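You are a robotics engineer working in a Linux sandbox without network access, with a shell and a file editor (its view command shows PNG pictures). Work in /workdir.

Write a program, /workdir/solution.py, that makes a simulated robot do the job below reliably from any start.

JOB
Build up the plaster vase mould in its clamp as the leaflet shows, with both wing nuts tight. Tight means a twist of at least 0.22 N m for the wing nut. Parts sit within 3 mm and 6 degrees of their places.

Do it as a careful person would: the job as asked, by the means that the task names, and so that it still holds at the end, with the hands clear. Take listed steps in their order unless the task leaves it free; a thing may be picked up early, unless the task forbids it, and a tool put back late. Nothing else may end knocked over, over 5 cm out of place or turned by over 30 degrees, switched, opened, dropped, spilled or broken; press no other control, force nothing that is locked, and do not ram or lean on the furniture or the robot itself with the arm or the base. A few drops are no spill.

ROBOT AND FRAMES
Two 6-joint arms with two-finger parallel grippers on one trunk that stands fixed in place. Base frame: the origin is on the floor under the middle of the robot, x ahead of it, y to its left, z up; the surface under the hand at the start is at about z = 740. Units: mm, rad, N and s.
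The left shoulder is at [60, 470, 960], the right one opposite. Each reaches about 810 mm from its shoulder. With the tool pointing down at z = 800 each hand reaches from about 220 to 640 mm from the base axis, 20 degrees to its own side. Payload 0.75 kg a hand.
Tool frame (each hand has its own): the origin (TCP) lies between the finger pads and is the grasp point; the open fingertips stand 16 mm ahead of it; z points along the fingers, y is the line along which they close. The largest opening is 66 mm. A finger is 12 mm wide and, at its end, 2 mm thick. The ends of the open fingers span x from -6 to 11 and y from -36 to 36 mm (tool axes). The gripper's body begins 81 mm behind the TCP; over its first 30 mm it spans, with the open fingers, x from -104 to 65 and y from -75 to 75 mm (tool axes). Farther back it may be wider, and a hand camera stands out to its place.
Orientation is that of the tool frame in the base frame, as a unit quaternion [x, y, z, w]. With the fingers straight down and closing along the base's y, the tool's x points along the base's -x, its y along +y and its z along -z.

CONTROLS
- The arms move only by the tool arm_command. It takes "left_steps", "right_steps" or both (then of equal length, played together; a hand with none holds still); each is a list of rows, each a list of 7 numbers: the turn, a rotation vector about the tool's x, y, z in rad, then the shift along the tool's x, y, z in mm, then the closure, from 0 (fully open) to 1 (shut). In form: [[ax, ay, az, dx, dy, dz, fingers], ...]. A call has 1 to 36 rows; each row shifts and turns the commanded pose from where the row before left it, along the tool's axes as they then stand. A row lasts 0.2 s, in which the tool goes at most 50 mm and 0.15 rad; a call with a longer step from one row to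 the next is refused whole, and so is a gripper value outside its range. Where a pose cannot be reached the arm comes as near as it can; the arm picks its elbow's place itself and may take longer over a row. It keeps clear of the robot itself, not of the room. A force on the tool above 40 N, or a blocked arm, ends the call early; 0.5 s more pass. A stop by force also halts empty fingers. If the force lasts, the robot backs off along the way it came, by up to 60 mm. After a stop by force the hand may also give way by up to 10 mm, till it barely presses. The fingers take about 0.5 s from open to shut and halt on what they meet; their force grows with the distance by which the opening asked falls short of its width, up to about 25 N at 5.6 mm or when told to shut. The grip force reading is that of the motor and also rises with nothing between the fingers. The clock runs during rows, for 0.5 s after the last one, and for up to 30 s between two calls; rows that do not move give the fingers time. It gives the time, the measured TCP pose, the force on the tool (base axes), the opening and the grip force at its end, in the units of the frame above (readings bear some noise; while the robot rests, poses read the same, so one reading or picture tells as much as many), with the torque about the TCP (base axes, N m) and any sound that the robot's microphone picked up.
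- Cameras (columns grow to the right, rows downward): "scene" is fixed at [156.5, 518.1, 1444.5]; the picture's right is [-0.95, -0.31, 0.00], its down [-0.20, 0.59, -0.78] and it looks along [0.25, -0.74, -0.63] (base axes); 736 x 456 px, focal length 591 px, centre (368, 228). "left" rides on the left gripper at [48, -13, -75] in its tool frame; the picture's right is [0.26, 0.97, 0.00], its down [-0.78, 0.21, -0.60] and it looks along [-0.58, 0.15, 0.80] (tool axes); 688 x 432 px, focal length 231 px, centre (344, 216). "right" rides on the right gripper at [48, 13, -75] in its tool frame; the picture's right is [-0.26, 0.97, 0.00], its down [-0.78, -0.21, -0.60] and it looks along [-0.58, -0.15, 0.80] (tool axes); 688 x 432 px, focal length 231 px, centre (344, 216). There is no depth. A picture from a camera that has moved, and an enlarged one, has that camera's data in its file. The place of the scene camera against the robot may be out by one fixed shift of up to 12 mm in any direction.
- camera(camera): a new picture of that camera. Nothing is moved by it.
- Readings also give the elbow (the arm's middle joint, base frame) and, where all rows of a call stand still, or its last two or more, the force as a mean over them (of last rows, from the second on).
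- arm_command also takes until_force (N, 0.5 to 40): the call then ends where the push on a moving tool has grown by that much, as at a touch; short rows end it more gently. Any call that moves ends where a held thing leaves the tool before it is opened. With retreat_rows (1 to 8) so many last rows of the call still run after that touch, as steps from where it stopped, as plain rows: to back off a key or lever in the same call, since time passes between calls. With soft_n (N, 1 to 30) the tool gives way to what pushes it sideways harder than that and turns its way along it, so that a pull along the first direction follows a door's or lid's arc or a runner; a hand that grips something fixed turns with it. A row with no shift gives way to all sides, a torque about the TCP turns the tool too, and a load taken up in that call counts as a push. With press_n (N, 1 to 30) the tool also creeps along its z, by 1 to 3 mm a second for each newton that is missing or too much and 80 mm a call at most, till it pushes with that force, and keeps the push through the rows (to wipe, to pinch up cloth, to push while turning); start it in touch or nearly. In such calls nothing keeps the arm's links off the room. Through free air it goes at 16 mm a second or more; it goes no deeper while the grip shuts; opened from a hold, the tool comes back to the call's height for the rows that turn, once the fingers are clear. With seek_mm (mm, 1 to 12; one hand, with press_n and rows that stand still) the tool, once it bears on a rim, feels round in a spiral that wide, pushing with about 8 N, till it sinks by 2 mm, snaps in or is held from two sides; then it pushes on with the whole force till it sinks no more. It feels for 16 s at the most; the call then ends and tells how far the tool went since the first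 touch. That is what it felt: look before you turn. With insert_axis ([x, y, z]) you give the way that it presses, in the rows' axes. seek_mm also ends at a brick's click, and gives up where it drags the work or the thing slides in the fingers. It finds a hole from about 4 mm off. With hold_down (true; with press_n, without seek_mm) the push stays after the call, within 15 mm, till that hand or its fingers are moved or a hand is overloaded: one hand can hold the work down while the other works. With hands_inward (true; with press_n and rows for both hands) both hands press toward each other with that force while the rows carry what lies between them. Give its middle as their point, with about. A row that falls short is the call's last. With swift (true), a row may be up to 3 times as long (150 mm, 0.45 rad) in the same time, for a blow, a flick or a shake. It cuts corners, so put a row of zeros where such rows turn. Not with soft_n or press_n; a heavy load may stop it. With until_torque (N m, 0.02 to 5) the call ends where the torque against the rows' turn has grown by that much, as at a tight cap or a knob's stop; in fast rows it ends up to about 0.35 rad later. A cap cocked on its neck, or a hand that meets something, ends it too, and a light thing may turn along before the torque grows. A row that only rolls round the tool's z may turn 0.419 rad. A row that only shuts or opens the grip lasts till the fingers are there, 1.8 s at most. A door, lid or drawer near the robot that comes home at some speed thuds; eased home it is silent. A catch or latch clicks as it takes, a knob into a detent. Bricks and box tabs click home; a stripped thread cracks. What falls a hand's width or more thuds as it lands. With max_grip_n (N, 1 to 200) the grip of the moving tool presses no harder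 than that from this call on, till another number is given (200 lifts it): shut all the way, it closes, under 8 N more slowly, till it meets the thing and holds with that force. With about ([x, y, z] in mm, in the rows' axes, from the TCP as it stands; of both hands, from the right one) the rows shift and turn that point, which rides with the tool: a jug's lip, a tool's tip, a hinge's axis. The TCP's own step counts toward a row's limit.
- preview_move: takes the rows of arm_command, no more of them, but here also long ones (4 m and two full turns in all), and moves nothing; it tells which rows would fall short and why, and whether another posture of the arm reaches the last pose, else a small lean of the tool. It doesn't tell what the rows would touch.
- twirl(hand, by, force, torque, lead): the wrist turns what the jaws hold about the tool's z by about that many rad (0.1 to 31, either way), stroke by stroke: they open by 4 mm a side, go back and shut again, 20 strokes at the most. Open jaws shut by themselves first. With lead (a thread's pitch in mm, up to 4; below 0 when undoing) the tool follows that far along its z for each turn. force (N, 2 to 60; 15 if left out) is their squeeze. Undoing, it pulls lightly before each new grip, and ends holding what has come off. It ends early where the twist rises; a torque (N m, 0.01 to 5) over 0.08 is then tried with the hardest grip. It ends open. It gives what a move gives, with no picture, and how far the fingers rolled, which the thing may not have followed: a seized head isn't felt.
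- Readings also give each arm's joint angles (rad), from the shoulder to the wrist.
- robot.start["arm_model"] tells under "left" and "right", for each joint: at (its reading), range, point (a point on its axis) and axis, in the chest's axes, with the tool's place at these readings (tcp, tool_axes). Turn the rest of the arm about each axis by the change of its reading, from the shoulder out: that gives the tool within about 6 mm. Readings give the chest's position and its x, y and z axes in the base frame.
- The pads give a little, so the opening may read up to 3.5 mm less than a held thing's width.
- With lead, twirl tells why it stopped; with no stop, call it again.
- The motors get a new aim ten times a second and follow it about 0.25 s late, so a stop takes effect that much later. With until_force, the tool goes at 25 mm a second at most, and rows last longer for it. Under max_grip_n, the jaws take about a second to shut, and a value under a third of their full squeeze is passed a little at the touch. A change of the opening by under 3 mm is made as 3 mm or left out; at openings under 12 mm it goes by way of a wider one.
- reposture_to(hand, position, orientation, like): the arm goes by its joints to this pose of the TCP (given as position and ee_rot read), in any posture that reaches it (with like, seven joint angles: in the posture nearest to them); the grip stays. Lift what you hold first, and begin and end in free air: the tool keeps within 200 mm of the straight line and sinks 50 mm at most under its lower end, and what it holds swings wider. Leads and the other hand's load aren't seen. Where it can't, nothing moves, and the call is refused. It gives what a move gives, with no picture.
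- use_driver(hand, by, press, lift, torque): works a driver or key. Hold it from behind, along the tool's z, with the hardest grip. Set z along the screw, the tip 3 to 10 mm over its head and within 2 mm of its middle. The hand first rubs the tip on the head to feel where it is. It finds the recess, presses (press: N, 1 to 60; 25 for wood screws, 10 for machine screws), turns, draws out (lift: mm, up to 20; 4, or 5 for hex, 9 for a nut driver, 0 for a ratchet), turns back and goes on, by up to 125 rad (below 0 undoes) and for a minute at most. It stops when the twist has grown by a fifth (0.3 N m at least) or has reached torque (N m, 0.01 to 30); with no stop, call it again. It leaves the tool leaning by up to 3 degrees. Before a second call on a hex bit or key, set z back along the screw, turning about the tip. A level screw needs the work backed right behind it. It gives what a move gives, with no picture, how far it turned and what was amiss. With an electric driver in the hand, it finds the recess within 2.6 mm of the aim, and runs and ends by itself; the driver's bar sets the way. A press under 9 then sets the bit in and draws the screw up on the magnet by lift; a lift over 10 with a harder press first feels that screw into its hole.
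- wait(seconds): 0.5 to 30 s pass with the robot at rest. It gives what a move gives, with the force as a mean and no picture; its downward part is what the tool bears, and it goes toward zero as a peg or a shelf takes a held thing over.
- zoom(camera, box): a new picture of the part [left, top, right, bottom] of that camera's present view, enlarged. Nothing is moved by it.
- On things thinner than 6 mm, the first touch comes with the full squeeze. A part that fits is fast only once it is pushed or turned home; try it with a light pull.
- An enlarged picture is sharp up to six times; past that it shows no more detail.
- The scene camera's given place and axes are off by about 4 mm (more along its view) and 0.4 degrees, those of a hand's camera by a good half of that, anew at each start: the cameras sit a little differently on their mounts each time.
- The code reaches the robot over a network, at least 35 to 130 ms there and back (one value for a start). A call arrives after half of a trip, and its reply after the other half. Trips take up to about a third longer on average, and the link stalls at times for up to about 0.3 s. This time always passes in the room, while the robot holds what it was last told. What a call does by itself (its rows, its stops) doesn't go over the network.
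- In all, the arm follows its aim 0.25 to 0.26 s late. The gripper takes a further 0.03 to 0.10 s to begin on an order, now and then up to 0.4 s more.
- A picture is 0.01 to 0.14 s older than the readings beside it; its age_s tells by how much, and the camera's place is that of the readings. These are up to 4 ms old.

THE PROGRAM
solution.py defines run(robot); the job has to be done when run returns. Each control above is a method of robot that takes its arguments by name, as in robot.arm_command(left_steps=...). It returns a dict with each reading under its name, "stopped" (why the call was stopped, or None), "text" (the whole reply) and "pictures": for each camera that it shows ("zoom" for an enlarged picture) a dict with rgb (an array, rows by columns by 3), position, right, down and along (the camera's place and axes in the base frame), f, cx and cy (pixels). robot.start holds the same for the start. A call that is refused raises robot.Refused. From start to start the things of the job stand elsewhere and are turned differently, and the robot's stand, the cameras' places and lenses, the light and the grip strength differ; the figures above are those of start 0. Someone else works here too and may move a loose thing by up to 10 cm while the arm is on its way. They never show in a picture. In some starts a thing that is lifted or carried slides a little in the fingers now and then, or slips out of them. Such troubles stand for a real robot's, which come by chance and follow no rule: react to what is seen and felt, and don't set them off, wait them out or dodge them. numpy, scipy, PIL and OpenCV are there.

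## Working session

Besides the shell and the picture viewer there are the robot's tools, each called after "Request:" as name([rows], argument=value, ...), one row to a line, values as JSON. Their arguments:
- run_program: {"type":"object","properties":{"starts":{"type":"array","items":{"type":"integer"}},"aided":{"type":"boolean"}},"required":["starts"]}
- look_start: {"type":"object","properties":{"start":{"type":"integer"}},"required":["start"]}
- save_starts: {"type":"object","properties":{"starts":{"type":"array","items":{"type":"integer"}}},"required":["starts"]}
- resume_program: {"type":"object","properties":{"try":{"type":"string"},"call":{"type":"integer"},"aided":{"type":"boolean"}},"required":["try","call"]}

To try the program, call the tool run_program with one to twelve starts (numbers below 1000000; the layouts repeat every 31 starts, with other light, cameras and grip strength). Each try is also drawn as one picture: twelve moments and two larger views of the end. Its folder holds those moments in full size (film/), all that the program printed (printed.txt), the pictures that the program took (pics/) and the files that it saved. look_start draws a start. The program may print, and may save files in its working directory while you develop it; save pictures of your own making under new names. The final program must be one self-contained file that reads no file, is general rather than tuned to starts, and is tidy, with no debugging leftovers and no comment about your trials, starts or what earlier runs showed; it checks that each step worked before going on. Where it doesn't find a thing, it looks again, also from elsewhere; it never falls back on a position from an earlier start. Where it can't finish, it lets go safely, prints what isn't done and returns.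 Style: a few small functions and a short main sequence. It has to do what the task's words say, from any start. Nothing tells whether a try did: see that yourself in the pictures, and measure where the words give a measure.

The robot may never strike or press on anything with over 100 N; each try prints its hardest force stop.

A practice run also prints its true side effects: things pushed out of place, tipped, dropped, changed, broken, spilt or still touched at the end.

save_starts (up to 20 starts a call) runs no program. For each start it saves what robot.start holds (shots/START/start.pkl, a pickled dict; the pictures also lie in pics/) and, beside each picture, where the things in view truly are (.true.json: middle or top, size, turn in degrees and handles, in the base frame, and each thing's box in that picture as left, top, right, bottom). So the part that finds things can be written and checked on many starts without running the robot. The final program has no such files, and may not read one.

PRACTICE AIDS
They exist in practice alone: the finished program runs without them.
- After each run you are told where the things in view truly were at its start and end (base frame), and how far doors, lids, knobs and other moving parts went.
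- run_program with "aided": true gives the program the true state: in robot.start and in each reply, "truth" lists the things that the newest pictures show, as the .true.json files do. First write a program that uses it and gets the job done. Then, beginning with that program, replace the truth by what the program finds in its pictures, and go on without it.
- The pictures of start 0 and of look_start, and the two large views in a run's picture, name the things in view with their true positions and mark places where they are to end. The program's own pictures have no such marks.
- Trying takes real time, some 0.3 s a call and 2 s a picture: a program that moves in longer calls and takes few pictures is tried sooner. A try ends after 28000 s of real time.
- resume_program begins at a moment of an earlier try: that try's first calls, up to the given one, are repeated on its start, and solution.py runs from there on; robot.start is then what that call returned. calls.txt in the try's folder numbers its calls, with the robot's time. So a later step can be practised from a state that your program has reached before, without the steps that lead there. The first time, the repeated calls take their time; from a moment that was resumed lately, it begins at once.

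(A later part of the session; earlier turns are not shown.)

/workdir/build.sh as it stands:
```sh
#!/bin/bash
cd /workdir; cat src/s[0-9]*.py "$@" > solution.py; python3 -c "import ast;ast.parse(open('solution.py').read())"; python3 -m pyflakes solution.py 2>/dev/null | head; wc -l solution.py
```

```bash
cd /workdir && cat src/s7_plan.py
```

```text
# --------------------------------------------------------------- planning

Grasp = collections.namedtuple("Grasp", "pose width opening twist use cost")


def grasps(point, yaws, leans, width, opening, depth=5, twist=0, use="final", cost=0, frame=np.eye(4)):
    """Grasps whose fingertips go down to a point, with the lowest depth mm of their pads centred on it.
    The fingers close across the heading yaw and lean along it. With twist they come in askew and
    turn the thing as they close. use is "final" if the grasp may put the thing in its place, "give"
    if it leaves room for the other hand, "level" if it needs an undisturbed thing, else "shift"."""
    outline = np.array([[-16.1, 0, -24], [-1.7, 0, 16.44], [8, 0, 16.44], [16.1, 0, -24]])
    found = []
    for lean in turn(Y, PI - np.array(leans) * DEG):
        x, _, z = apply(lean, sample(outline[:-1], outline[1:], .5)[0]).T
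        x = x[z < z.min() + depth]
        tips = shift(-(x.min() + x.max()) / 2, 0, -z.min()) @ lean
        poses = frame @ shift(*point) @ turn(Z, np.array(yaws) * DEG) @ tips
        found += [Grasp(T, width, opening, twist * DEG, use, cost) for T in poses]
    return found


def nut_grasps():
    """Across the wing tips from above; for a lying nut also by the hub's ends, or across it."""
    lying = functools.partial(grasps, depth=7, frame=inv(LYING))
    return [*grasps((0, 0, 8), (-90, 90), range(-28, 29, 4), 38, 54, 10),
            *lying((0, -5.5, 5.5), (0, 180), range(-21, 22, 7), 11, 24, use="give"),
            *lying((0, -5.5, 5.5), (0, 180), (-42, -35, -28, 28, 35, 42), 11, 24, use="shift", cost=3),
            *lying((0, -5.5, 9), (-20, 20, 160, 200), LEANS, 14, 30, use="shift", cost=8),
            *lying((0, -16, 2.5), (-90, 90), LEANS, 38, 54, use="level", cost=2),
            *lying((0, -16, 2.5), (-90, 90), (-50, -45, -40, 40, 45, 50), 38, 54, use="level", cost=4),
            *lying((5, -9.7, 2), (45, 65, 225, 245), LEANS, 32, 48, use="level", cost=7),
            *lying((-5, -9.7, 2), (-45, -65, 135, 115), LEANS, 32, 48, use="level", cost=7)]


AROUND, LEANS = range(0, 360, 15), range(-42, 43, 7)
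GRASPS = {
    "foot piece": grasps((0, 0, 18.7), AROUND, LEANS, 36, 56),
    "mould half": [g for twist in (0, -15, 15, -30, 30) for g in grasps(
        (0, 22, 64.5), (0, 180), range(-30, 31, 5), 28, 42 + abs(twist) / 3, 9, twist, cost=abs(twist) / 8)]
    + [g for side in (-1, 1) for g in grasps(
        (22.6 * side, 20.3, 62), (-48 * side, 180 - 48 * side), LEANS, 44, 58, 10, use="shift", cost=8)],
    "band": [g for y in (-1, 1) for yaw in (-1, 1)
             for g in grasps((0, 52 * y, 3), [90 * yaw], y * yaw * np.arange(-40, -9, 5), 11.5, 30)],
    "collar": grasps((0, 0, 9), AROUND, LEANS, 54, OPEN, 6),
    "bar": [g for opening in (64, 56) for g in grasps(
        (0, 0, 2.8), (0, 180), range(-36, 37, 4), 46, opening, cost=(64 - opening) / 4)],
    "wing nut": nut_grasps()}
BODY = body_shape()


def obstacles(world, but=()):
    """(shape, pose) of all that stands in a hand's way."""
    found = [(t.shape, t.pose) for t in world.things if t.pose is not None and not t.holder and t not in but]
    if world.clamp.pose is not None:
        found.append((fence_shape(world.back), shift(*world.clamp.pose[:3, 3])))
    return found


def hand(T, opening):
    return [(finger_shape(opening), T), (BODY, T)]


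def clearance(shape, T, others, limit=25.0):
    """For each pose of a shape, its distance from the nearest of the others, if under limit."""
    gaps = np.full(len(T), limit)
    for other, U in others:
        M = inv(U) @ T
        middle = apply(M, shape.middle[None])[:, 0]
        near = norm(middle - middle.clip(other.low, other.high), axis=1) < shape.radius + limit
        if near.any():
            gaps[near] = np.min([gaps[near], other.gaps(apply(M[near], shape.wire), limit),
                                 shape.gaps(apply(inv(M[near]), other.wire), limit)], 0)
    return gaps


def stand_clearance(points):
    """How far rows of points keep from the room that the robot reserves for its own stand."""
    return (points[..., ::2] - [185, 833]).max(-1).min(-1)


def arm_clearance(arm, T, others, opening=OPEN):
    """The same for the gripper's body and the forearm, and with the table and the robot's stand."""
    _, elbow, wrist, _, read = arm.frames(arm.joints(T)[0])
    forearm = np.linspace(elbow[:, :3, 3], wrist[:, :3, 3], 16, axis=1)
    return np.min([*(shape.gaps(apply(inv(U), forearm), 75) - 50 for shape, U in others),
                   clearance(BODY, T, others), apply(T, np.vstack(BODY.corners))[..., 2].min(-1) - TABLE,
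                   stand_clearance(apply(read, BODY.wire)) + 11,
                   stand_clearance(apply(read, finger_shape(opening).wire)) + 1], 0)


def clear_of(T, up=40):
    """The pose from which the fingers come in to a grasp at T."""
    return shift(z=up) @ T @ shift(z=-15)


def strain(arm, T, margin=1.0):
    """How awkward it is to work at the tool poses T; infinite if the arm cannot."""
    costs, corners = np.full(T.shape[:-2], np.inf), np.vstack(BODY.corners)
    upright = (T[..., 2, 2] < -.6) & ((T[..., 2, :3] @ corners.T).min(-1) + T[..., 2, 3] > TABLE)
    q, possible = arm.joints(T[upright])
    q, upright[upright] = q[possible], possible
    F, cost = arm.forward(q), 8 * (1 + T[upright][:, 2, 2])
    possible = stand_clearance(apply(F, corners)) > -12
    for q in (q, arm.inverse(clear_of(F))):
        room = np.minimum(q - arm.low, arm.high - q)
        possible &= (room > margin * np.array([0, .02, .18, .1, .05, .1])).all(-1)
        cost += 2.5 * (np.maximum(0, 1 - room / [.3, .1, .55, 2.2, .4, .5]) ** 2).sum(-1)
    costs[upright] = np.where(possible, cost, np.inf)
    return costs


def crowding(arm, grasp, T, others, finger_room):
    """The cost of what stands near the hand while it works at T."""
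    T = np.array([T, clear_of(T, 0), clear_of(T, 20), clear_of(T)])
    gap = min(arm_clearance(arm, T, others, grasp.opening).min() + 2,
              clearance(finger_shape(grasp.opening), T, finger_room).min())
    return max(0, 40 / (gap + 1) - 2) if gap > 1 else np.inf


def free_spots(world, thing, others):
    """Poses on the table in which a thing could be set down."""
    points = lattice(world.clamp.pose[:2, 3] + [[-200, -200], [101, 261]], 42, TABLE)
    T = (shift(*points.T)[:, None] @ turn(Z, np.arange(12) * PI / 6)).reshape(-1, 4, 4)
    T = np.concatenate([T @ rest for rest in thing.rests[:2]])
    return T[clearance(thing.shape, T, others, 20.0) == 20]


def air_spots(giver):
    """Poses in which one hand can hold a nut out to the other."""
    facing = turn(Z, PI * (giver.sign < 0)) @ turn(X, PI / 4) @ turn(Z, np.array([-25, 0, 25]) * DEG)
    return [*shift(320, 0, 850) @ facing, *shift(320, 0, 940) @ facing]


def cheapest(leave, arrive, goal, first):
    """The best chain of (stop, option) pairs from stop 0 to a goal, by way of one of the first stops."""
    value = np.where(goal, 0, np.inf)
    for _ in range(4):
        onward = arrive + value[:, None]
        value = np.where(goal, 0, (leave + onward.min(0)).min(1))
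    chain, stop = [], 0
    while not goal[stop]:
        allowed = onward if chain else np.where(first[:, None], onward, np.inf)
        total = leave[stop] + allowed.min(0)
        if not np.isfinite(total.min()) or len(chain) > 10:
            return []
        chain += [(stop, total.argmin()), (allowed[:, total.argmin()].argmin(), total.argmin())]
        stop = chain[-1][0]
    return chain


def rules(thing, stops, options):
    """Extra costs of leaving each stop with each option, and of arriving there."""
    kind, giver = (np.array(column)[:, None] for column in list(zip(*stops))[1:])
    use, sign = np.array([g.use for _, g in options]), np.array([arm.sign for arm, _ in options])
    takes, gives = (use == "final") & (sign == -giver), (use == "give") & (sign == giver)
    leave = np.where(giver, takes, (kind == "start") & (not thing.holder) | (kind == "table") & (use != "level"))
    arrive = np.where(kind == "air", gives, (kind == "table") | (kind == "goal") & (use == "final"))
    if thing.holder:
        leave[:, -1] = kind[:, 0] == "start"
    extra = [12 + g.cost + 30 * (g.use == "level" and thing.disturbed and not thing.holder) for _, g in options]
    return np.where(leave, extra, np.inf), np.where(arrive, 0, np.inf)


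def plan(world, thing, goals, direct=True, ahead=()):
    """The first leg of the best way to bring a thing to one of its goals, by way of the table or the other
    hand if need be; unless direct it leads to the table, clear of the parts that go in before (ahead).
    Returns the arm, the grasp, the thing's pose at the leg's end and the kind of that stop."""
    holder, options = thing.holder, list(itertools.product(world.arms, GRASPS[thing.name]))
    now, loose = obstacles(world, [thing]), obstacles(world, [thing, *(t for t in world.things if t.placed)])
    stops = [(world.where(thing), "start", holder.sign if holder and holder.grasp.use == "give" else 0)]
    stops += [(T, "goal", 0) for T in goals]
    if thing in world.nuts:
        stops += [(T, "air", arm.sign) for arm in world.arms for T in air_spots(arm)]
    if holder:
        options.append((holder, holder.grasp._replace(pose=inv(thing.pose), twist=0, cost=0)))

    def crowded(stop, k):
        (place, kind, giver), (arm, grasp) = stops[stop], options[k]
        others = now + list(ahead) * (kind != "start")
        if holder and giver == holder.sign != arm.sign:
            others = others + hand(place @ inv(thing.pose), holder.width)
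        if kind == "start" and lowest(finger_shape(grasp.opening), T[stop, k]) < TABLE + .3:
            return np.inf
        return crowding(arm, grasp, T[stop, k], others, loose if kind == "goal" else others)

    for tables in (False, True)[not direct:]:
        stops += [(T, "table", 0) for T in free_spots(world, thing, now + list(ahead))] if tables else []
        kind = np.array([kind for _, kind, _ in stops])
        T = np.array([place for place, _, _ in stops])[:, None] @ np.array([g.pose for _, g in options])
        T[0] = [entry(world, thing, g) for _, g in options]
        leave, arrive = rules(thing, stops, options)
        cost, checked = np.full(leave.shape, np.inf), set()
        for arm in world.arms:
            wanted = np.isfinite(np.minimum(leave, arrive)) & [a is arm for a, _ in options]
            cost[wanted] = strain(arm, T[wanted]) + 1
        if holder:
            cost[1:, -1], cost[0, -1] = strain(holder, T[1:, -1], .2), 0
            checked.add((0, len(options) - 1))
        first = direct | (kind == "table")
        while not checked.issuperset(chain := cheapest(leave + cost, arrive + cost, kind == "goal", first)):
            for pair in set(chain) - checked:
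                cost[pair] += crowded(*pair) - 1
            checked.update(chain)
        if chain and (tables or sum(cost[pair] for pair in chain) < 9 * len(chain)):
            return *options[chain[1][1]], *stops[chain[1][0]][:2]
    raise Trouble(f"found no way to move the {thing.name}")


def entry(world, thing, grasp):
    return world.where(thing) @ turn(Z, grasp.twist) @ grasp.pose


def lowest(shape, T):
    return apply(T, shape.wire)[:, 2].min()


def eased(length):
    """Fractions of a way, slow at both ends, one for each row."""
    return (1 - np.cos(np.linspace(0, PI, int(np.ceil(length / 22)) + 2))) / 2


def rising(arm, q, height):
    """Joint path that raises the hand from q, drawing it in where the arm would be too short."""
    T, wrist = arm.forward(q), arm.frames(q)[2][:3, 3] - arm.base[:3, 3]
    up = height * eased(height)
    reach = np.sqrt(np.maximum(max(norm(wrist), 590) ** 2 - (wrist[2] + up) ** 2, 0)) / norm(wrist[:2])
    path = arm.inverse(shift(*np.outer(wrist[:2], np.minimum(reach - 1, 0)), up) @ T)
    return np.clip(path, np.minimum(arm.low, q), np.maximum(arm.high, q))


def travel(world, arm, T):
    """Takes the hand to T: up, across and down, as high as it has to go."""
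    q, possible = arm.joints(T)
    if not possible:
        raise Trouble(f"the {arm.side} arm does not reach")
    other, opening = world.other(arm), round(arm.width if arm.held else OPEN * (1 - arm.closure))
    others = obstacles(world) + hand(other.tool(), other.width)

    def rated(path, escape=False):
        U = arm.tool(path)
        gaps = [arm_clearance(arm, U, others, opening) + 5, clearance(finger_shape(opening), U, others)]
        if arm.held:
            gaps.append(clearance(arm.held.shape, U @ arm.held.pose, others))
        gaps = np.min(gaps, 0)
        return path, ((25 - gaps) ** 2).sum() / 10 + 1e4 * (gaps.min() < (min(0, gaps[0] - 2) if escape else 0))

    @functools.cache
    def lift(at_end, height):
        return rated(rising(arm, q if at_end else arm.q, height), True)

    best = None, 1e4
    for i, j in sorted(itertools.product((0, 40, 80, 130, 190), repeat=2), key=sum):
        cost = (i + j) / 4
        if cost < best[1] and (cost := cost + lift(False, i)[1] + lift(True, j)[1]) < best[1]:
            up, down = lift(False, i)[0], lift(True, j)[0]
            turned = down[-1] - up[-1]
            across, more = rated(up[-1] + turned * eased(norm(turned * [600, 600, 400, 250, 250, 250]))[:, None])
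            if cost + more < best[1]:
                best = [*up[1:-1], *across, *down[-2::-1]], cost + more
    if best[0] is None:
        raise Trouble(f"found no clear way for the {arm.side} arm")
    arm.follow(best[0])
```

```bash
cd /workdir && cat src/s8_skills.py src/s9_main.py
```

```text
# ---------------------------------------------------------------- looking

def look(world, arm):
    """Takes a picture with an arm's camera and learns from it. Returns which things were there."""
    arm.view = View(world.robot.camera(camera=arm.side)["pictures"][arm.side])
    world.moved(arm)
    return world.see(arm, arm.view)


def park(world, arm):
    T = shift(230, 400 * arm.sign, 1080) @ turn(Y, PI)
    if norm((arm.tool() - T)[:3, 3]) > 70:
        travel(world, arm, T)


def call_up(world, arm):
    """Gets the other arm out of this one's way, unless it is holding something out."""
    if not world.other(arm).held:
        park(world, world.other(arm))


def view_from(world, arm, point, yaw, distance=370):
    """Points the camera at a place on the table, leaning as far as the reach demands."""
    eye = arm.lens[:3, 3] + distance * np.array([-.2, .05 * arm.sign, .98])
    T = shift(*point, TABLE) @ turn(Z, yaw) @ turn(Y, PI - np.arange(-5, 36, 5) * DEG) @ shift(*-eye)
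    cost = strain(arm, T) + (25 - arm_clearance(arm, T, obstacles(world)))
    if cost.min() > 20:
        return False
    call_up(world, arm)
    travel(world, arm, T[cost.argmin()])
    return True


def bench(world):
    """The part of the table on which things may lie."""
    return world.clamp.pose[:2, 3] + [[-260, -330], [200, 330]]


def find_clamp(world):
    zone = np.array([[300, -300], [700, 250]])
    for y, arm in itertools.product((-30, -130, 70), world.arms):
        if view_from(world, arm, (470, y), -45 * DEG * arm.sign, 400):
            look(world, arm)
            T, score = search(world, world.clamp, [Shot(world, arm, zone)], zone)
            world.put(world.clamp, T @ turn(Z, PI * (np.sin(heading(T)) < 0)), [40, 40, .1, .05, .05, 10])
            world.learn(world.relative(arm, world.clamp)[1], np.diag(np.array([6, 6, 1e3, 9, 9, .04]) ** -2.), np.zeros(6))
            if world.measure(arm, arm.view, world.clamp) and world.clamp.support > .65:
                return
            world.clamp.pose = None
    raise Trouble("the clamp was not found")


def locate(world, thing, shots):
    """Searches pictures for a thing; it stays as it was thought to be if they do not show it."""
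    before, thing.pose = thing.pose, None
    T, score = search(world, thing, shots, bench(world))
    thing.pose = before
    if score > .32:
        world.put(thing, T, thing.on_table(4))
    return score > .32


def survey(world, turned=0.0):
    """Looks over the table from both sides and searches for the things that are lost."""
    shots = []
    for arm in world.arms:
        for x, y, yaw in ((0, 0, -45), (-140, 190, 0), (90, 190, 0), (-20, 200, -60)):
            if view_from(world, arm, world.clamp.pose[:2, 3] + [x, y * arm.sign], yaw * DEG * arm.sign + turned):
                look(world, arm)
                shots.append(Shot(world, arm, bench(world)))
    for thing in world.things:
        if thing.pose is None and locate(world, thing, shots):
            x, y, z = (apply(thing.pose, thing.shape.wire) - world.clamp.pose[:3, 3]).T
            world.back = int(np.max((x - z / 2 + 10)[abs(y + 50) < 215], initial=world.back))


# --------------------------------------------------------------- handling

def find_again(world, arm, thing):
    """Checks a thing's pose from close by; someone may have moved it."""
    world.loosen(thing, [1.5, 1.5, 0, 0, 0, 1.5])
    if look(world, arm)[thing] and thing.support > .6:
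        return
    thing.disturbed = True
    if not thing.holder and not locate(world, thing, [Shot(world, arm, bench(world))]):
        thing.pose = None
    raise Trouble(f"the {thing.name} is not where it was")


def pick(world, arm, thing, grasp):
    """Takes a thing from where it lies, or from the other hand."""
    giver = thing.holder
    call_up(world, arm)
    arm.closure = 1 - grasp.opening / OPEN
    travel(world, arm, clear_of(entry(world, thing, grasp)))
    find_again(world, arm, thing)
    arm.move(clear_of(entry(world, thing, grasp), 15))
    find_again(world, arm, thing)
    T = entry(world, thing, grasp)
    arm.move(clear_of(T, 0), T @ shift(z=-10))
    arm.trim(T @ shift(z=-10), TIPS, [1.5, 1.5, 3, .04, .04, .04])
    if norm(arm.offset(T @ shift(z=-10), TIPS)[:3]) < 6:
        arm.move(T, step=4)
        thing.disturbed, held = True, inv(arm.tool()) @ world.where(thing) @ turn(Z, grasp.twist)
        arm.grip(0)
        if -6 < arm.width - grasp.width < 4 + grasp.cost:
            arm.held, arm.grasp, thing.placed = thing, grasp, False
            world.put(thing, held, [1.5, 1, 1.5, 2.5, 6, 3 + grasp.cost * (grasp.use != "final") * 2], arm)
            if giver:
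                let_go(giver, giver.width + 10)
                park(world, giver)
            arm.move(shift(z=35) @ arm.tool(), step=6)
            return check_hold(world, arm)
    let_go(arm, grasp.opening)
    world.loosen(thing, thing.on_table(5))
    find_again(world, arm, thing)
    raise Trouble(f"the fingers missed the {thing.name}")


def check_hold(world, arm, slide=.5):
    """Measures how the held thing sits in the fingers; it may have slid."""
    thing = arm.held
    for spread in (slide, 4):
        world.loosen(thing, spread * np.array([1, .3, 1, 1, 3, 1]))
        if look(world, arm)[thing] and (thing.support > .6 or spread > slide):
            return
    raise Trouble(f"the {thing.name} does not show in the fingers")


def let_go(arm, opening):
    """Opens the fingers and backs out."""
    arm.held = None
    arm.grip(min(opening, OPEN))
    T = arm.tool()
    arm.move(clear_of(T, 0), clear_of(T), step=6)


def release(world, arm, T, spread):
    """Leaves the held thing at about T, and looks where it has stayed."""
    thing = arm.held
    world.put(thing, T, spread)
    let_go(arm, arm.width + 12)
    if not look(world, arm)[thing]:
        world.loosen(thing, [4, 4, 4, 6, 6, 6])
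        find_again(world, arm, thing)


def set_down(world, arm, spot):
    """Puts the held thing on the table."""
    thing = arm.held
    travel(world, arm, shift(z=30) @ spot @ inv(thing.pose))
    check_hold(world, arm)
    T = spot @ inv(thing.pose)
    T = shift(z=max(0, TABLE + 1 - lowest(finger_shape(arm.width), T))) @ T
    arm.move(shift(z=8) @ T)
    arm.trim(shift(z=8) @ T, TIPS, [4, 4, 3, .02, .02, .06], 3)
    arm.move(shift(z=-1.5) @ T, step=3, touching=True)
    release(world, arm, spot, thing.on_table(3.5))


Seat = collections.namedtuple("Seat", "on places rim slack aside")


def insert(world, arm, seat, place):
    """Lowers the held thing into its seat. seat.rim above it, it has to be within seat.slack."""
    thing, size = arm.held, arm.held.shape.radius
    within = [seat.slack, seat.slack, 2, max(.015, .7 / size), max(.015, .7 / size), 1.4 * seat.slack / size]

    def target(up, aside=1.0):
        return shift(z=up) @ seat.on() @ place @ shift(y=aside * seat.aside) @ inv(thing.pose)

    def miss(up):
        return arm.offset(target(up), thing.pose[:3, 3])

    travel(world, arm, target(seat.rim + 22, max(1, seat.aside)))
    check_hold(world, arm)
    for _ in range(4):
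        arm.move(target(seat.rim + 10))
        check_hold(world, arm)
        arm.move(target(seat.rim + 4), step=3)
        for _ in range(3):
            arm.trim(target(seat.rim + 4), thing.pose[:3, 3], within, 6)
            check_hold(world, arm, .2)
            if abs(miss(seat.rim + 4) / within).max() < 1.6:
                break
        arm.move(target(-3), step=2.5, touching=True)
        if -miss(0)[2] > 1.5:
            circle = [shift(2 * np.cos(a), 2 * np.sin(a)) @ target(-4) for a in np.arange(12) * PI / 3]
            arm.move(*circle, target(-4), touching=True)
        check_hold(world, arm)
        if -miss(0)[2] < 2:
            break
    else:
        raise Trouble(f"the {thing.name} does not go into its place")
    if seat.aside:
        arm.move(target(-1, 0), step=1, touching=True)
        arm.trim(target(0, 0), thing.pose[:3, 3], [1, 1, 9, .1, .1, .03], 4)


def misfit(thing, seat):
    """How far a thing is from its place: sideways, upwards, and turned in degrees."""
    v = vector(inv(seat.on() @ seat.places) @ thing.pose)
    v = v[abs(v[:, 5]).argmin()]
    return np.array([norm(v[:2]), abs(v[2]), norm(v[3:5 + (len(seat.places) < 3)]) / DEG])


def recover(world, thing):
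    """After trouble: notes whether the thing has left the fingers."""
    arm = thing.holder
    if arm and arm.width < 4:
        thing.pose = thing.holder = None
        let_go(arm, OPEN)


def bring(world, thing, seat, ahead=()):
    """Puts a thing in its seat. If other parts are to go in first (ahead), only moves it
    to where it can be had afterwards."""
    direct, troubles = not ahead, []
    for _ in range(24):
        try:
            if thing.pose is None:
                survey(world, len(troubles) * .3)
            if thing.pose is None:
                raise Trouble(f"the {thing.name} was not found")
            arm, grasp, T, kind = plan(world, thing, seat.on() @ seat.places, direct, ahead)
            if arm is not thing.holder:
                pick(world, arm, thing, grasp)
            elif kind == "air":
                travel(world, arm, T @ grasp.pose)
                check_hold(world, arm)
            elif kind == "table":
                set_down(world, arm, T)
                direct = True
                if ahead:
                    return
            else:
                insert(world, arm, seat, inv(seat.on()) @ T)
                if thing in world.nuts:
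                    start_thread(world, arm)
                release(world, arm, world.where(thing), [1.5, 1.5, 1.5, 1.5, 1.5, 2])
                thing.placed = True
                if (misfit(thing, seat) < [2.5, 2.5, 4]).all() or thing in world.nuts:
                    return
                raise Trouble(f"the {thing.name} does not sit right")
        except Trouble as trouble:
            troubles.append(trouble)
            note(trouble)
            if len(troubles) > 5:
                break
            recover(world, thing)
            direct = not (ahead or thing.holder)
    raise Trouble(f"{troubles[-1] if troubles else 'no way found'}")


def note(trouble):
    print("Trying again:", trouble)


# --------------------------------------------------------------- screwing

def start_thread(world, arm):
    """Turns the held nut a little way onto its rod, pressing lightly."""
    nut = arm.held
    axis = shift(*world.where(nut)[:3, 3])
    path, possible = arm.joints(axis @ turn(Z, -np.arange(1, 11) * 6 * DEG) @ inv(axis) @ shift(z=-2) @ arm.tool())
    path = path[np.logical_and.accumulate(possible & (abs(np.diff([arm.q, *path], axis=0)).max(1) < .3))]
    if len(path):
        arm.follow(path, touching=True)


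def fork_post(world, nut):
    """The arm, and the tilt of its hand, with which a nut is best turned."""
    tilts = turn(Z, np.arange(12) * PI / 6)[:, None] @ turn(Y, np.arange(0, 29, 2) * DEG)
    tilts = (tilts @ turn(Z, -np.arange(12) * PI / 6)[:, None]).reshape(-1, 1, 4, 4)
    T = shift(*nut.pose[:3, 3]) @ tilts @ turn(Y, PI) @ turn(Z, np.arange(4) * PI / 2) @ shift(z=-26)
    cost = np.array([strain(arm, T, .5).min(1) for arm in world.arms]) + 40 * (1 - tilts[:, 0, 2, 2])
    side, k = np.unravel_index(cost.argmin(), cost.shape)
    return world.arms[side], tilts[k, 0]


def fork_pose(world, arm, nut, tilt):
    """The hand with its fingertips on both sides of the hub, between the wings, rolled well back."""
    height = world.bar.pose[2, 3] + 14 + 4.5 + 15 * np.sqrt(1 - tilt[2, 2] ** 2)
    T = shift(*nut.pose[:2, 3], height) @ tilt @ turn(Z, heading(nut.pose) + np.array([0, PI])) @ turn(Y, PI)
    T = T @ turn(Z, .25) @ shift(z=-16.44)
    return T[abs(arm.joints(T)[0][:, 5] + 1.3).argmin()]


def screw(world, nut, torque):
    """Turns a nut stroke by stroke, with the open fingers as a fork, until it resists with that torque."""
    arm, tilt = fork_post(world, nut)
    call_up(world, arm)
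    arm.closure = 1 - 26 / OPEN
    for _ in range(16):
        travel(world, arm, fork_pose(world, arm, nut, tilt) @ shift(z=-30))
        find_again(world, arm, nut)
        T = fork_pose(world, arm, nut, tilt)
        arm.move(T @ shift(z=-18), T, step=5, touching=True)
        arm.trim(T, np.array([0, 0, 16.44]), [1.5, 1.5, 1.5, .06, .06, .15], 4)
        start, tight = arm.q[5], False
        if arm.roll(2.85 - arm.aim[5], until_torque=.15):
            while arm.aim[5] < 2.95 and not tight:
                arm.roll(.04)
                tight = arm.twist > torque
        nut.pose = nut.pose @ turn(Z, -max(0, arm.q[5] - start - .6))
        world.loosen(nut, [.3, .3, .7, .5, .5, 12])
        arm.roll(arm.q[5] - .3 - arm.aim[5])
        arm.move(arm.tool() @ shift(z=-30), step=6)
        if tight:
            return find_again(world, arm, nut)
    raise Trouble("a wing nut does not get tight")

# ------------------------------------------------------------------- job

def upright(world, *things):
    """A frame on the table with the clamp's axes, under the middle of some things."""
    return lambda: shift(*np.mean([t.pose[:2, 3] for t in things], 0) - world.clamp.pose[:2, 3]) @ world.clamp.pose


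def steps(world):
    def places(z, count, x=0, first=0):
        return shift(x, 0, z) @ turn(Z, first + np.arange(count) * 2 * PI / count)

    far, near = sorted(world.halves, key=lambda t: -t.pose[0, 3])
    right, left = sorted(world.nuts, key=lambda t: t.pose[1, 3])
    clamp, foot, mould = upright(world, world.clamp), upright(world, world.foot), upright(world, far, near)
    return [(world.foot, Seat(clamp, places(18, 2), 8, .8, 0)),
            (far, Seat(foot, places(36, 1, first=PI), 10, .8, 2)),
            (near, Seat(foot, places(36, 1), 10, .8, 4)),
            (world.band, Seat(mould, places(80.5, 2), 36, 1, 0)),
            (world.collar, Seat(mould, places(111, 24), 5, .7, 0)),
            (world.bar, Seat(clamp, places(140, 2), 22, .5, 0)),
            (right, Seat(clamp, places(159, 24, -ROD_X), 3, .5, 0)),
            (left, Seat(clamp, places(159, 24, ROD_X), 3, .5, 0))]


def phantoms(jobs):
    """(shape, pose) of some parts as they will sit."""
    return [(thing.shape, seat.on() @ seat.places[0]) for thing, seat in jobs]


def build(world):
    find_clamp(world)
    for turned in (0, .4, -.4):
        if any(thing.pose is None for thing in world.things):
            survey(world, turned)
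    jobs = steps(world)
    bring(world, *jobs[0])
    for k, (thing, seat) in list(enumerate(jobs))[3:]:
        x, y = thing.pose[:2, 3] - world.clamp.pose[:2, 3]
        if x > 50 and abs(y) < 190:
            bring(world, thing, seat, [(t.shape, world.clamp.pose @ s.places[0]) for t, s in jobs[1:min(k, 6)]])
    for thing, seat in jobs[1:]:
        bring(world, thing, seat)
        if thing in world.nuts:
            screw(world, thing, .4)
    for arm in world.arms:
        park(world, arm)
```

```bash
cd /workdir && cat dev/harness.py dev/x1.py dev/res.py dev/off.py dev/crop.py dev/tplan.py dev/sub.py dev/x4.py; ls dev runs shots; nproc; free -g
```

```text
# ======================= development harness =======================
import pickle, time, os, sys, traceback
np.set_printoptions(precision=1, suppress=True, linewidth=220)
class Dbg: calls = 0; pics = 0; t0 = time.time(); f = None; truth = None; world = None
def log(*a):
    if Dbg.f is None: Dbg.f = open('log.txt', 'w')
    print('%3d' % Dbg.calls, *a, file=Dbg.f, flush=True)
class Spy:
    def __init__(s, robot): s.r = robot; s.start = robot.start; s.Refused = robot.Refused
    def __getattr__(s, name):
        f = getattr(s.r, name)
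        def g(**k):
            Dbg.calls += 1
            r = f(**k)
            if r.get('pictures'): Dbg.pic = list(r['pictures'].values())[0]
            if r.get('truth'): Dbg.truth = r['truth']
            if r.get('stopped'): log('STOPPED', name, r['stopped'])
            for l in r['text'].split('\n'):
                if 'sound' in l or 'heard' in l or 'short' in l or name in ('twirl',) and not l.startswith(('left', 'right', 'chest', 'clock')): log('TEXT', l[:200])
            return r
        return g
def fmt(v): return np.array2string(np.r_[v[:3], np.array(v[3:]) / DEG], separator=' ')
def overlay(w, arm, scale=1):
    v = arm.view; im = cv2.resize(np.uint8((v.rgb - 4).clip(0, 255)), None, fx=scale, fy=scale)
    for t in w.things:
        if t.pose is None: continue
        M = w.relative(arm, t)[0]; i = visible(v, t.shape, M, w.blockers(arm, t))
        for u in (v.project(apply(M, t.shape.points[i])) + .5) * scale - .5: cv2.circle(im, (int(u[0] * 8), int(u[1] * 8)), 4, (255, 0, 0), -1, cv2.LINE_AA, 3)
    return im
_look = look
def look(world, arm):
    before = arm.tool(); hb = arm.held.pose.copy() if arm.held else None
    state = pickle.dumps(snapshot(world))
    seen = _look(world, arm)
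    os.makedirs('ov', exist_ok=True); cv2.imwrite('ov/%03d.jpg' % Dbg.calls, overlay(world, arm)[..., ::-1]); open('ov/%03d.pkl' % Dbg.calls, 'wb').write(state)
    pickle.dump((arm.side, {**Dbg.pic, 'rgb': cv2.imencode('.png', np.asarray(Dbg.pic['rgb']))[1]}, Dbg.truth), open('ov/%03d.pic' % Dbg.calls, 'wb'))
    log('look', arm.side[0], ' '.join('%s%s%d' % (t.name[:2], '' if s else '!', 100 * t.support) for t, s in seen.items() if s is not None), 'dtool', fmt(arm.offset(before, TIPS)),
        '' if hb is None else 'dheld' + fmt(vector(inv(hb) @ arm.held.pose)))
    return seen
def snapshot(w):
    return dict(arms=[{k: (tuple(v) if k == 'grasp' and v else v if k != 'held' or v is None else w.things.index(v)) for k, v in a.__dict__.items() if k not in ('robot', 'view', 'reply')} for a in w.arms],
                things=[{k: (v if k != 'holder' or v is None else w.arms.index(v)) for k, v in t.__dict__.items() if k not in ('shape', 'rests')} for t in w.things],
                cov=w.covariance, last=[w.last[a] for a in w.arms], back=w.back, calls=Dbg.calls)
def restore(w, s):
    for a, d in zip(w.arms, s['arms']):
        a.__dict__.update(d); a.grasp = a.grasp and Grasp(*a.grasp); a.held = None if d['held'] is None else w.things[d['held']]
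    for t, d in zip(w.things, s['things']):
        t.__dict__.update(d); t.holder = None if d['holder'] is None else w.arms[d['holder']]
    w.covariance, w.back, Dbg.calls = s['cov'], s['back'], s['calls']; w.last = dict(zip(w.arms, s['last']))
def traced(name, show=lambda *a, **k: '', after=lambda r, *a, **k: None, owner=None):
    f = getattr(owner, name) if owner else globals()[name]
    def g(*a, **k):
        s = show(*a, **k)
        if s is not None: log(name.upper(), s, 't%d' % (time.time() - Dbg.t0))
        r = f(*a, **k); s = after(r, *a, **k)
        if s is not None: log(' ', name, s)
        return r
    if owner: setattr(owner, name, g)
    else: globals()[name] = g
def rel(w, t): return fmt(np.r_[(inv(w.clamp.pose) @ w.where(t))[:3, 3], vector(inv(w.clamp.pose) @ w.where(t))[3:]])
none = lambda *a, **k: None
traced('pick', lambda w, a, t, g: '%s %s w%g lean %d tw %d at %s' % (a.side, t.name, g.width, np.arccos(-entry(w, t, g)[2, 2]) / DEG, g.twist / DEG, rel(w, t)), lambda r, w, a, t, g: 'in hand vs plan ' + fmt(vector(g.pose @ t.pose)))
traced('set_down'); traced('insert', after=lambda r, w, a, *_: rel(w, a.held)); traced('survey'); traced('find_clamp')
traced('travel', none, lambda r, w, a, T: fmt(a.offset(T, TIPS)))
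traced('locate', none, lambda r, w, t, s: '%s %s %s' % (t.name, r, rel(w, t) if r else ''))
traced('search', none, lambda r, w, t, *a: '%s %.2f' % (t.name, r[1]))
traced('release', none, lambda r, w, a, *_: ' '.join(t.name[:2] + rel(w, t) for t in w.things[1:] if t.pose is not None and norm((t.pose - w.clamp.pose)[:2, 3]) < 90))
traced('move', none, lambda r, a, *P, **k: '%s miss %s F %s' % ('touch' if k.get('touching') else '', fmt(a.offset(P[-1], a.held.pose[:3, 3] if a.held else TIPS)), np.array(a.reply[a.side + '_force'])), Arm)
traced('trim', none, lambda r, a, T, p, *_: '%s %s' % (r, fmt(a.offset(T, p))), Arm)
traced('grip', none, lambda r, a, o, *_, **k: '%g -> %.1f %.1fN' % (o, a.width, a.reply[a.side + '_finger_force']), Arm)
traced('roll', none, lambda r, a, by, **k: '%.2f -> %.2f aim %.2f twist %.2f F %s' % (by, a.q[5], a.aim[5], a.twist, np.array(a.reply[a.side + '_force'])), Arm)
traced('plan', none, lambda r, w, t, *a: '%s %s %s w%g lean %d t%d' % (r[0].side, r[3], r[1].use, r[1].width, np.arccos(-(r[2] @ r[1].pose)[2, 2]) / DEG, time.time() - Dbg.t0))
traced('misfit', none, lambda r, t, s: '%s %s' % (t.name, r))
traced('start_thread', after=lambda r, w, a: rel(w, a.held))
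traced('fork_post', none, lambda r, w, n: '%s %d' % (r[0].side, np.arccos(r[1][2, 2]) / DEG))
traced('fork_pose', none, lambda r, w, a, n, t: rel(w, n))
traced('screw', lambda w, *a: save(w) or ''); traced('bring', lambda w, t, *a: save(w) or t.name)
def note(t): log('TROUBLE', t)
def save(w):
    pickle.dump(snapshot(w), open('state%03d.pkl' % Dbg.calls, 'wb')); log('SAVED', Dbg.calls)
def run(robot):
    w = World(Spy(robot))
    try:
        build(w); log('DONE t%d' % (time.time() - Dbg.t0)); print('DONE')
    except Exception:
        log(traceback.format_exc()); print(traceback.format_exc()[-100:])
"""res.py RUN CALL: writes dev/state.py with that saved state, for resume_program"""
import pickle,sys,base64,zlib,os
import numpy as np
run,call=sys.argv[1],int(sys.argv[2])
S=pickle.load(open('/workdir/runs/009_start1/log.pkl','rb'))['start']
S={k:v for k,v in S.items() if k not in('truth','text')}; S['pictures']={k:{a:b for a,b in v.items() if a!='rgb'} for k,v in S['pictures'].items()}
f=f'/workdir/runs/{run}/state{call:03d}.pkl'
if not os.path.exists(f): f=f'/workdir/runs/{run}/ov/{call:03d}.pkl'
blob=base64.b64encode(zlib.compress(pickle.dumps((S,pickle.load(open(f,'rb')))))).decode()
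open('/workdir/dev/state.py','w').write(f'''
def resumed(robot):
    import base64, zlib, types
    S, state = pickle.loads(zlib.decompress(base64.b64decode("{blob}")))
    w = World(types.SimpleNamespace(start=S)); restore(w, state); w.robot = Spy(robot)
    for a in w.arms:
        a.robot = w.robot; q = a.q; a.read(robot.start)
        if abs(q - a.q).max() > .01: a.aim = a.q + a.sag + a.play * a.way
    return w
''')
import pickle,sys,time,glob,os
from PIL import Image
for f in sorted(glob.glob('/workdir/src/s[0-9]*.py')): exec(compile(open(f).read(),f,'exec'))
exec(open('/workdir/dev/truth.py').read())
np.set_printoptions(precision=2,suppress=True,linewidth=200)
class Rb:
    def __init__(s,start): s.start=start
def overlay(w,arm,pic,scale=1,extra=()):
    v=View(pic); im=cv2.resize(np.asarray(pic['rgb']),None,fx=scale,fy=scale,interpolation=cv2.INTER_CUBIC)
    for t in [*w.things,w.fingers]:
        if t.pose is None: continue
        M=w.relative(arm,t)[0]; i=visible(v,t.shape,M,w.blockers(arm,t))
        for u in (v.project(apply(M,t.shape.points[i]))+.5)*scale-.5: cv2.circle(im,(int(u[0]*8),int(u[1]*8)),4,(255,0,0),-1,cv2.LINE_AA,3)
    return im
def grid(ims,out,cols=2):
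    ims=list(ims)+[ims[0]*0]*(-len(ims)%cols)
    Image.fromarray(np.vstack([np.hstack(ims[i:i+cols]) for i in range(0,len(ims),cols)])).save(out)
exec(open('/workdir/dev/harness.py').read().split('_look = look')[0].split('def overlay')[0])
exec('def snapshot'+open('/workdir/dev/harness.py').read().split('def snapshot')[1].split('def traced')[0])
import json
START=pickle.load(open('/workdir/runs/009_start1/log.pkl','rb'))['start']
def load_pic(path):
    j=json.load(open(path[:-4]+'.json')); j['rgb']=np.array(Image.open(path).convert('RGB')); return j
def at(run,call,see=True):
    """world as it was at the look of that call"""
    w=World(Rb(START)); restore(w,pickle.load(open(f'/workdir/runs/{run}/ov/{call:03d}.pkl','rb')))
    f=f'/workdir/runs/{run}/ov/{call:03d}'
    if os.path.exists(f+'.pic'):
        side,pic,w.truth=pickle.load(open(f+'.pic','rb')); pic['rgb']=cv2.imdecode(pic['rgb'],1); arm=w.arms[side=='left']
    else:
        l=[l for l in open(f'/workdir/runs/{run}/log.txt') if l.startswith('%3d look'%call)][0]; arm=w.arms[l.split()[2]=='l']
        pic=load_pic(f'/workdir/runs/{run}/pics/000_{arm.side}.png'); pic['rgb']=np.array(Image.open(f+'.jpg'))
    arm.view=View(pic); w.moved(arm)
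    if see: w.see(arm,arm.view)
    return w,arm,pic
exec(open('/workdir/dev/off.py').read())
# usage: crop.py out name run:call ...   -> raw + overlay crops round the named thing nearest to the tool
def crop(run,call,name,half=45,scale=4):
    w,arm,pic=at(run,call)
    t=min([t for t in w.things if t.name.startswith(name) and t.pose is not None],key=lambda t:norm((w.where(t)-arm.tool())[:3,3]))
    M=w.relative(arm,t)[0]; u=arm.view.project(apply(M,t.shape.middle[None]))[0]
    half=int(max(half,1.3*t.shape.radius*231/M[2,3])); scale=180/half
    out=[]
    for im in (cv2.resize(np.asarray(pic['rgb']),None,fx=scale,fy=scale,interpolation=cv2.INTER_CUBIC),overlay(w,arm,pic,scale)):
        c=cv2.getRectSubPix(im,(360,360),tuple(map(float,u*scale))).copy(); cv2.putText(c,f'{run[-7:]}:{call} {t.support:.2f}',(3,14),0,.45,(255,255,0)); out.append(c)
    return out
if __name__=='__main__':
    ims=[]
    for a in sys.argv[3:]:
        r,c=a.split(':'); ims+=crop(r,int(c),sys.argv[2])
    grid(ims,sys.argv[1],4)
exec(open('/workdir/dev/off.py').read())
L=pickle.load(open('/workdir/runs/009_start1/log.pkl','rb'))
def why(w,t):
    out=[]
    for arm in w.arms:
        G=GRASPS[t.name]; E=np.array([entry(w,t,g) for g in G]); c=strain(arm,E); ok=np.flatnonzero(np.isfinite(c)); best=(-99,'')
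        for k in ok:
            U=E[k]; U=np.array([U, clear_of(U,0),clear_of(U,20),clear_of(U)])
            names=[o.name for o in w.things if o is not t]+['fence']; r=[]
            for n,o in zip(names,obstacles(w,[t])):
                r+=[(arm_clearance(arm,U,[o]).min()+2,'body-'+n),(clearance(finger_shape(G[k].opening),U,[o]).min(),'fing-'+n)]
            m=min(r)
            if m[0]>best[0]: best=(round(float(m[0]),1),m[1],int(lean(U[0])),round(float(c[k]),1))
        out.append((arm.side[0],len(ok),*best))
    return str(out)
def lean(T): return round(np.arccos(-T[2,2])/DEG)
def setup(st):
    w=World(Rb(L['start'])); put_truth(w,st); C=w.clamp.pose
    for t in w.things[1:]:
        x,y,z=(apply(t.pose,t.shape.wire)-C[:3,3]).T
        w.back=int(np.max((x-z/2+10)[abs(y+50)<215],initial=w.back))
    return w
def bring(w,t,seat,ahead=()):
    global out
    out+='|'+'*'*bool(ahead)+t.name[:2]
    for _ in range(12):
        try: arm,g,T,kind=plan(w,t,seat.on()@seat.places,not ahead,ahead)
        except Trouble:
            out+=' FAIL'+('held' if t.holder else why(w,t))
            if t.holder: t.holder.held=t.holder=None
            if not ahead: t.pose=seat.on()@seat.places[0]; t.placed=True
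            return
        if arm is not t.holder:
            E=entry(w,t,g); out+=' %s%d'%(arm.side[0],lean(E))+('t%d'%(g.twist/DEG) if g.twist else '')+({11:'h',14:'H',32:'D',44:'C'}.get(g.width,''))
            if t.holder: t.holder.held=None
            arm.q=arm.joints(E if not t.holder else shift(z=35)@E)[0]; t.pose=inv(g.pose); t.holder=arm; arm.held=t; arm.grasp=g; arm.width=g.width; t.disturbed=True
        else:
            out+='/%d'%lean(T@g.pose)+{'air':'A','goal':'','table':'T' if T[2,2]>.9 else 'L'}[kind]
            if kind=='air': arm.q=arm.joints(T@g.pose)[0]; continue
            t.pose=T; t.holder=arm.held=None
            if kind=='goal': t.placed=True; return
            if ahead: return
def screw(w,n,tq):
    global out
    a,t=fork_post(w,n); out+=' s%s%d'%(a.side[0],round(np.arccos(t[2,2])/DEG))
find_clamp=park=lambda *a:None
if __name__=='__main__':
  for st in map(int,sys.argv[1:]):
    w=setup(st); t0=time.time(); out=''; build(w)
    print(st,w.back,out,round(time.time()-t0),flush=True)
def sub(f,*pairs):
    f='/workdir/'+f; s=open(f).read()
    for a,b in zip(pairs[::2],pairs[1::2]):
        assert a in s,(f,a); s=s.replace(a,b)
    open(f,'w').write(s)
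def between(f,a,b,new):
    f='/workdir/'+f; s=open(f).read(); i=s.index(a); j=s.index(b,i) if b else len(s)
    open(f,'w').write(s[:i]+new+s[j:])
def nutlog(w, arm, what, n):
    s = arm.side
    log('NUT', what, rel(w, n), 'F', np.array(arm.reply[s + '_force']), 'Tq', (100 * np.array(arm.reply[s + '_ft_torque'])).round(), 'w', arm.width, 'roll %.2f %.2f' % (arm.q[5], arm.aim[5]))
def roll(arm, to, **k):
    aim = arm.aim.copy(); aim[5] = to
    return arm.send([aim, aim], **k)
def run(robot):
    w = resumed(robot); arm = w.arms[0]; n = arm.held
    try:
        if arm.q[5] > -1.2:
            nutlog(w, arm, 'start', n)
            for k in range(3):
                arm.move(shift(z=4) @ arm.tool(), step=2, touching=True); nutlog(w, arm, 'pulled', n)
            w.loosen(n, [1, 1, 3, 2, 2, 10]); look(w, arm); nutlog(w, arm, 'seen', n)
            return
        arm.held = None; w.put(n, w.where(n), [1, 1, 1, 2, 2, 20]); arm.grip(26); look(w, arm); nutlog(w, arm, 'free', n)
        arm.grip(48); look(w, arm); nutlog(w, arm, 'free', n)
        T = arm.tool(); T = shift(*(w.clamp.pose @ [-ROD_X, 0, 161, 1])[:3] - (T @ [0, 0, 16.4, 1])[:3]) @ T
        arm.move(T); arm.trim(T, TIPS, [1, 1, 1, .05, .05, .1]); look(w, arm); nutlog(w, arm, 'centred', n)
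        for k in range(5):
            a = heading(inv(arm.tool()) @ n.pose)
            r0 = -2.9 + (arm.q[5] + a + 2.9) % PI
            roll(arm, r0); arm.grip(24); r1 = 2.9; roll(arm, r1); nutlog(w, arm, 'stroke %.2f' % r0, n)
            arm.grip(48)
            n.pose = n.pose @ turn(Z, -(r1 - r0 - 1)); w.loosen(n, [.3, .3, 1, 1, 1, 20]); look(w, arm); nutlog(w, arm, 'seen %.0f' % (wrap(heading(inv(arm.tool()) @ n.pose), PI) / DEG), n)
    except Exception:
        log(traceback.format_exc()); print(traceback.format_exc()[-300:])
dev:
bias.py
bias2.py
crop.py
e1.py
e2.py
e3.py
e4.py
e5.py
e6.py
fitgeo.py
geo.pkl
geo0.py
hand.pkl
harness.py
kin0.py
lay.pkl
lib0.py
mont.py
off.py
res.py
state.py
sub.py
tdet.py
tplan.py
tplan2.py
truth.py
vis0.py
x1.py
x2.py
x3.py
x4.py

runs:
002_start0
003_start0
004_start0
005_start0
005_start4
005_start8
006_start0
007_start0
007_start13
007_start2
007_start8
008_start4
009_start1
009_start10
009_start11
009_start12
009_start14
009_start17
009_start19
009_start3
009_start5
009_start6
009_start7
009_start9
010_start11
010_start9
011_start18
011_start4
011_start9
012_start4
013_start9
014_start18
014_start4
014_start9
015_start0
015_start1
015_start12
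015_start3
016_start3
017_start3
018_start3
019_start3

shots:
0
1
10
11
12
13
14
15
16
17
18
19
2
3
4
5
6
7
8
9
2
               total        used        free      shared  buff/cache   available
Mem:               3           0           3           0           0           3
Swap:              0           0           0
```

View /workdir/start0/pics/000_scene.png

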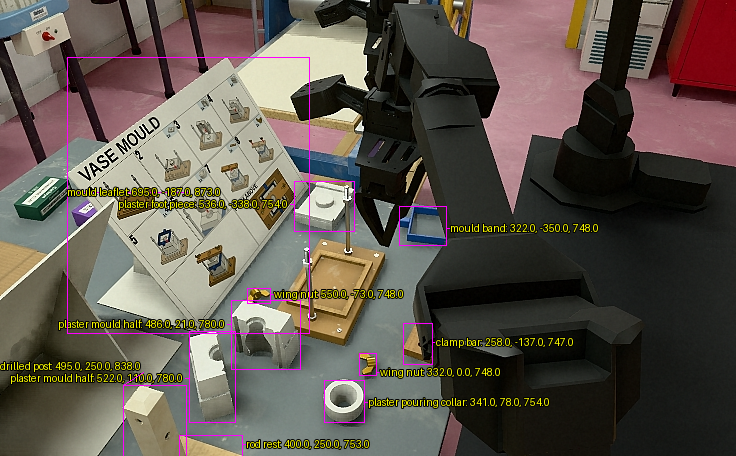

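```bash
cd /workdir && ./build.sh dev/harness.py dev/x1.py && cat dev/truth.py && export OMP_NUM_THREADS=1 OPENBLAS_NUM_THREADS=1 && (python3 dev/tplan.py 15 16 19 > /tmp/p1.txt 2>&1 &) ; (python3 dev/tplan.py 1 17 > /tmp/p2.txt 2>&1 &)
```

```text
1499 solution.py
NAMES={'plaster foot piece':'foot piece','plaster mould half':'mould half','mould band':'band','plaster pouring collar':'collar','clamp bar':'bar','wing nut':'wing nut'}
def true_pose(t):
    x,y,z=t['centre']; T=shift(x,y,740)@turn(Z,t['yaw']*DEG)
    if t['name']=='plaster mould half': T=T@shift(0,-18,0)
    if t['name']=='wing nut': T=T@shift(0,10.5,8.45)@turn(X,PI/2)
    return T
def true_layout(st):
    c,T=pickle.load(open('/workdir/dev/lay.pkl','rb'))[st%31]
    return [('clamp',shift(*c,740)@turn(Z,PI/2))]+[(NAMES[t['name']],true_pose(t)) for t in T if t['name'] in NAMES]
def put_truth(w,st,spread=(.4,.4,.1,.05,.05,.4)):
    L=true_layout(st)
    for t in w.things:
        k=[i for i,(n,_) in enumerate(L) if n==t.name]
        if k: w.put(t,L.pop(k[0])[1],spread)
        else: print('missing',st,t.name)
def pose_error(name,T,st):
    best=None
    for n,U in true_layout(st):
        if n!=name: continue
        d=(T[:3,3]-U[:3,3]); y=wrap(heading(T)-heading(U),{'mould half':2*PI,'wing nut':2*PI,'collar':1e-6}.get(name,PI))
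        if best is None or norm(d)<best[0]: best=(norm(d),y/DEG)
    return best
```

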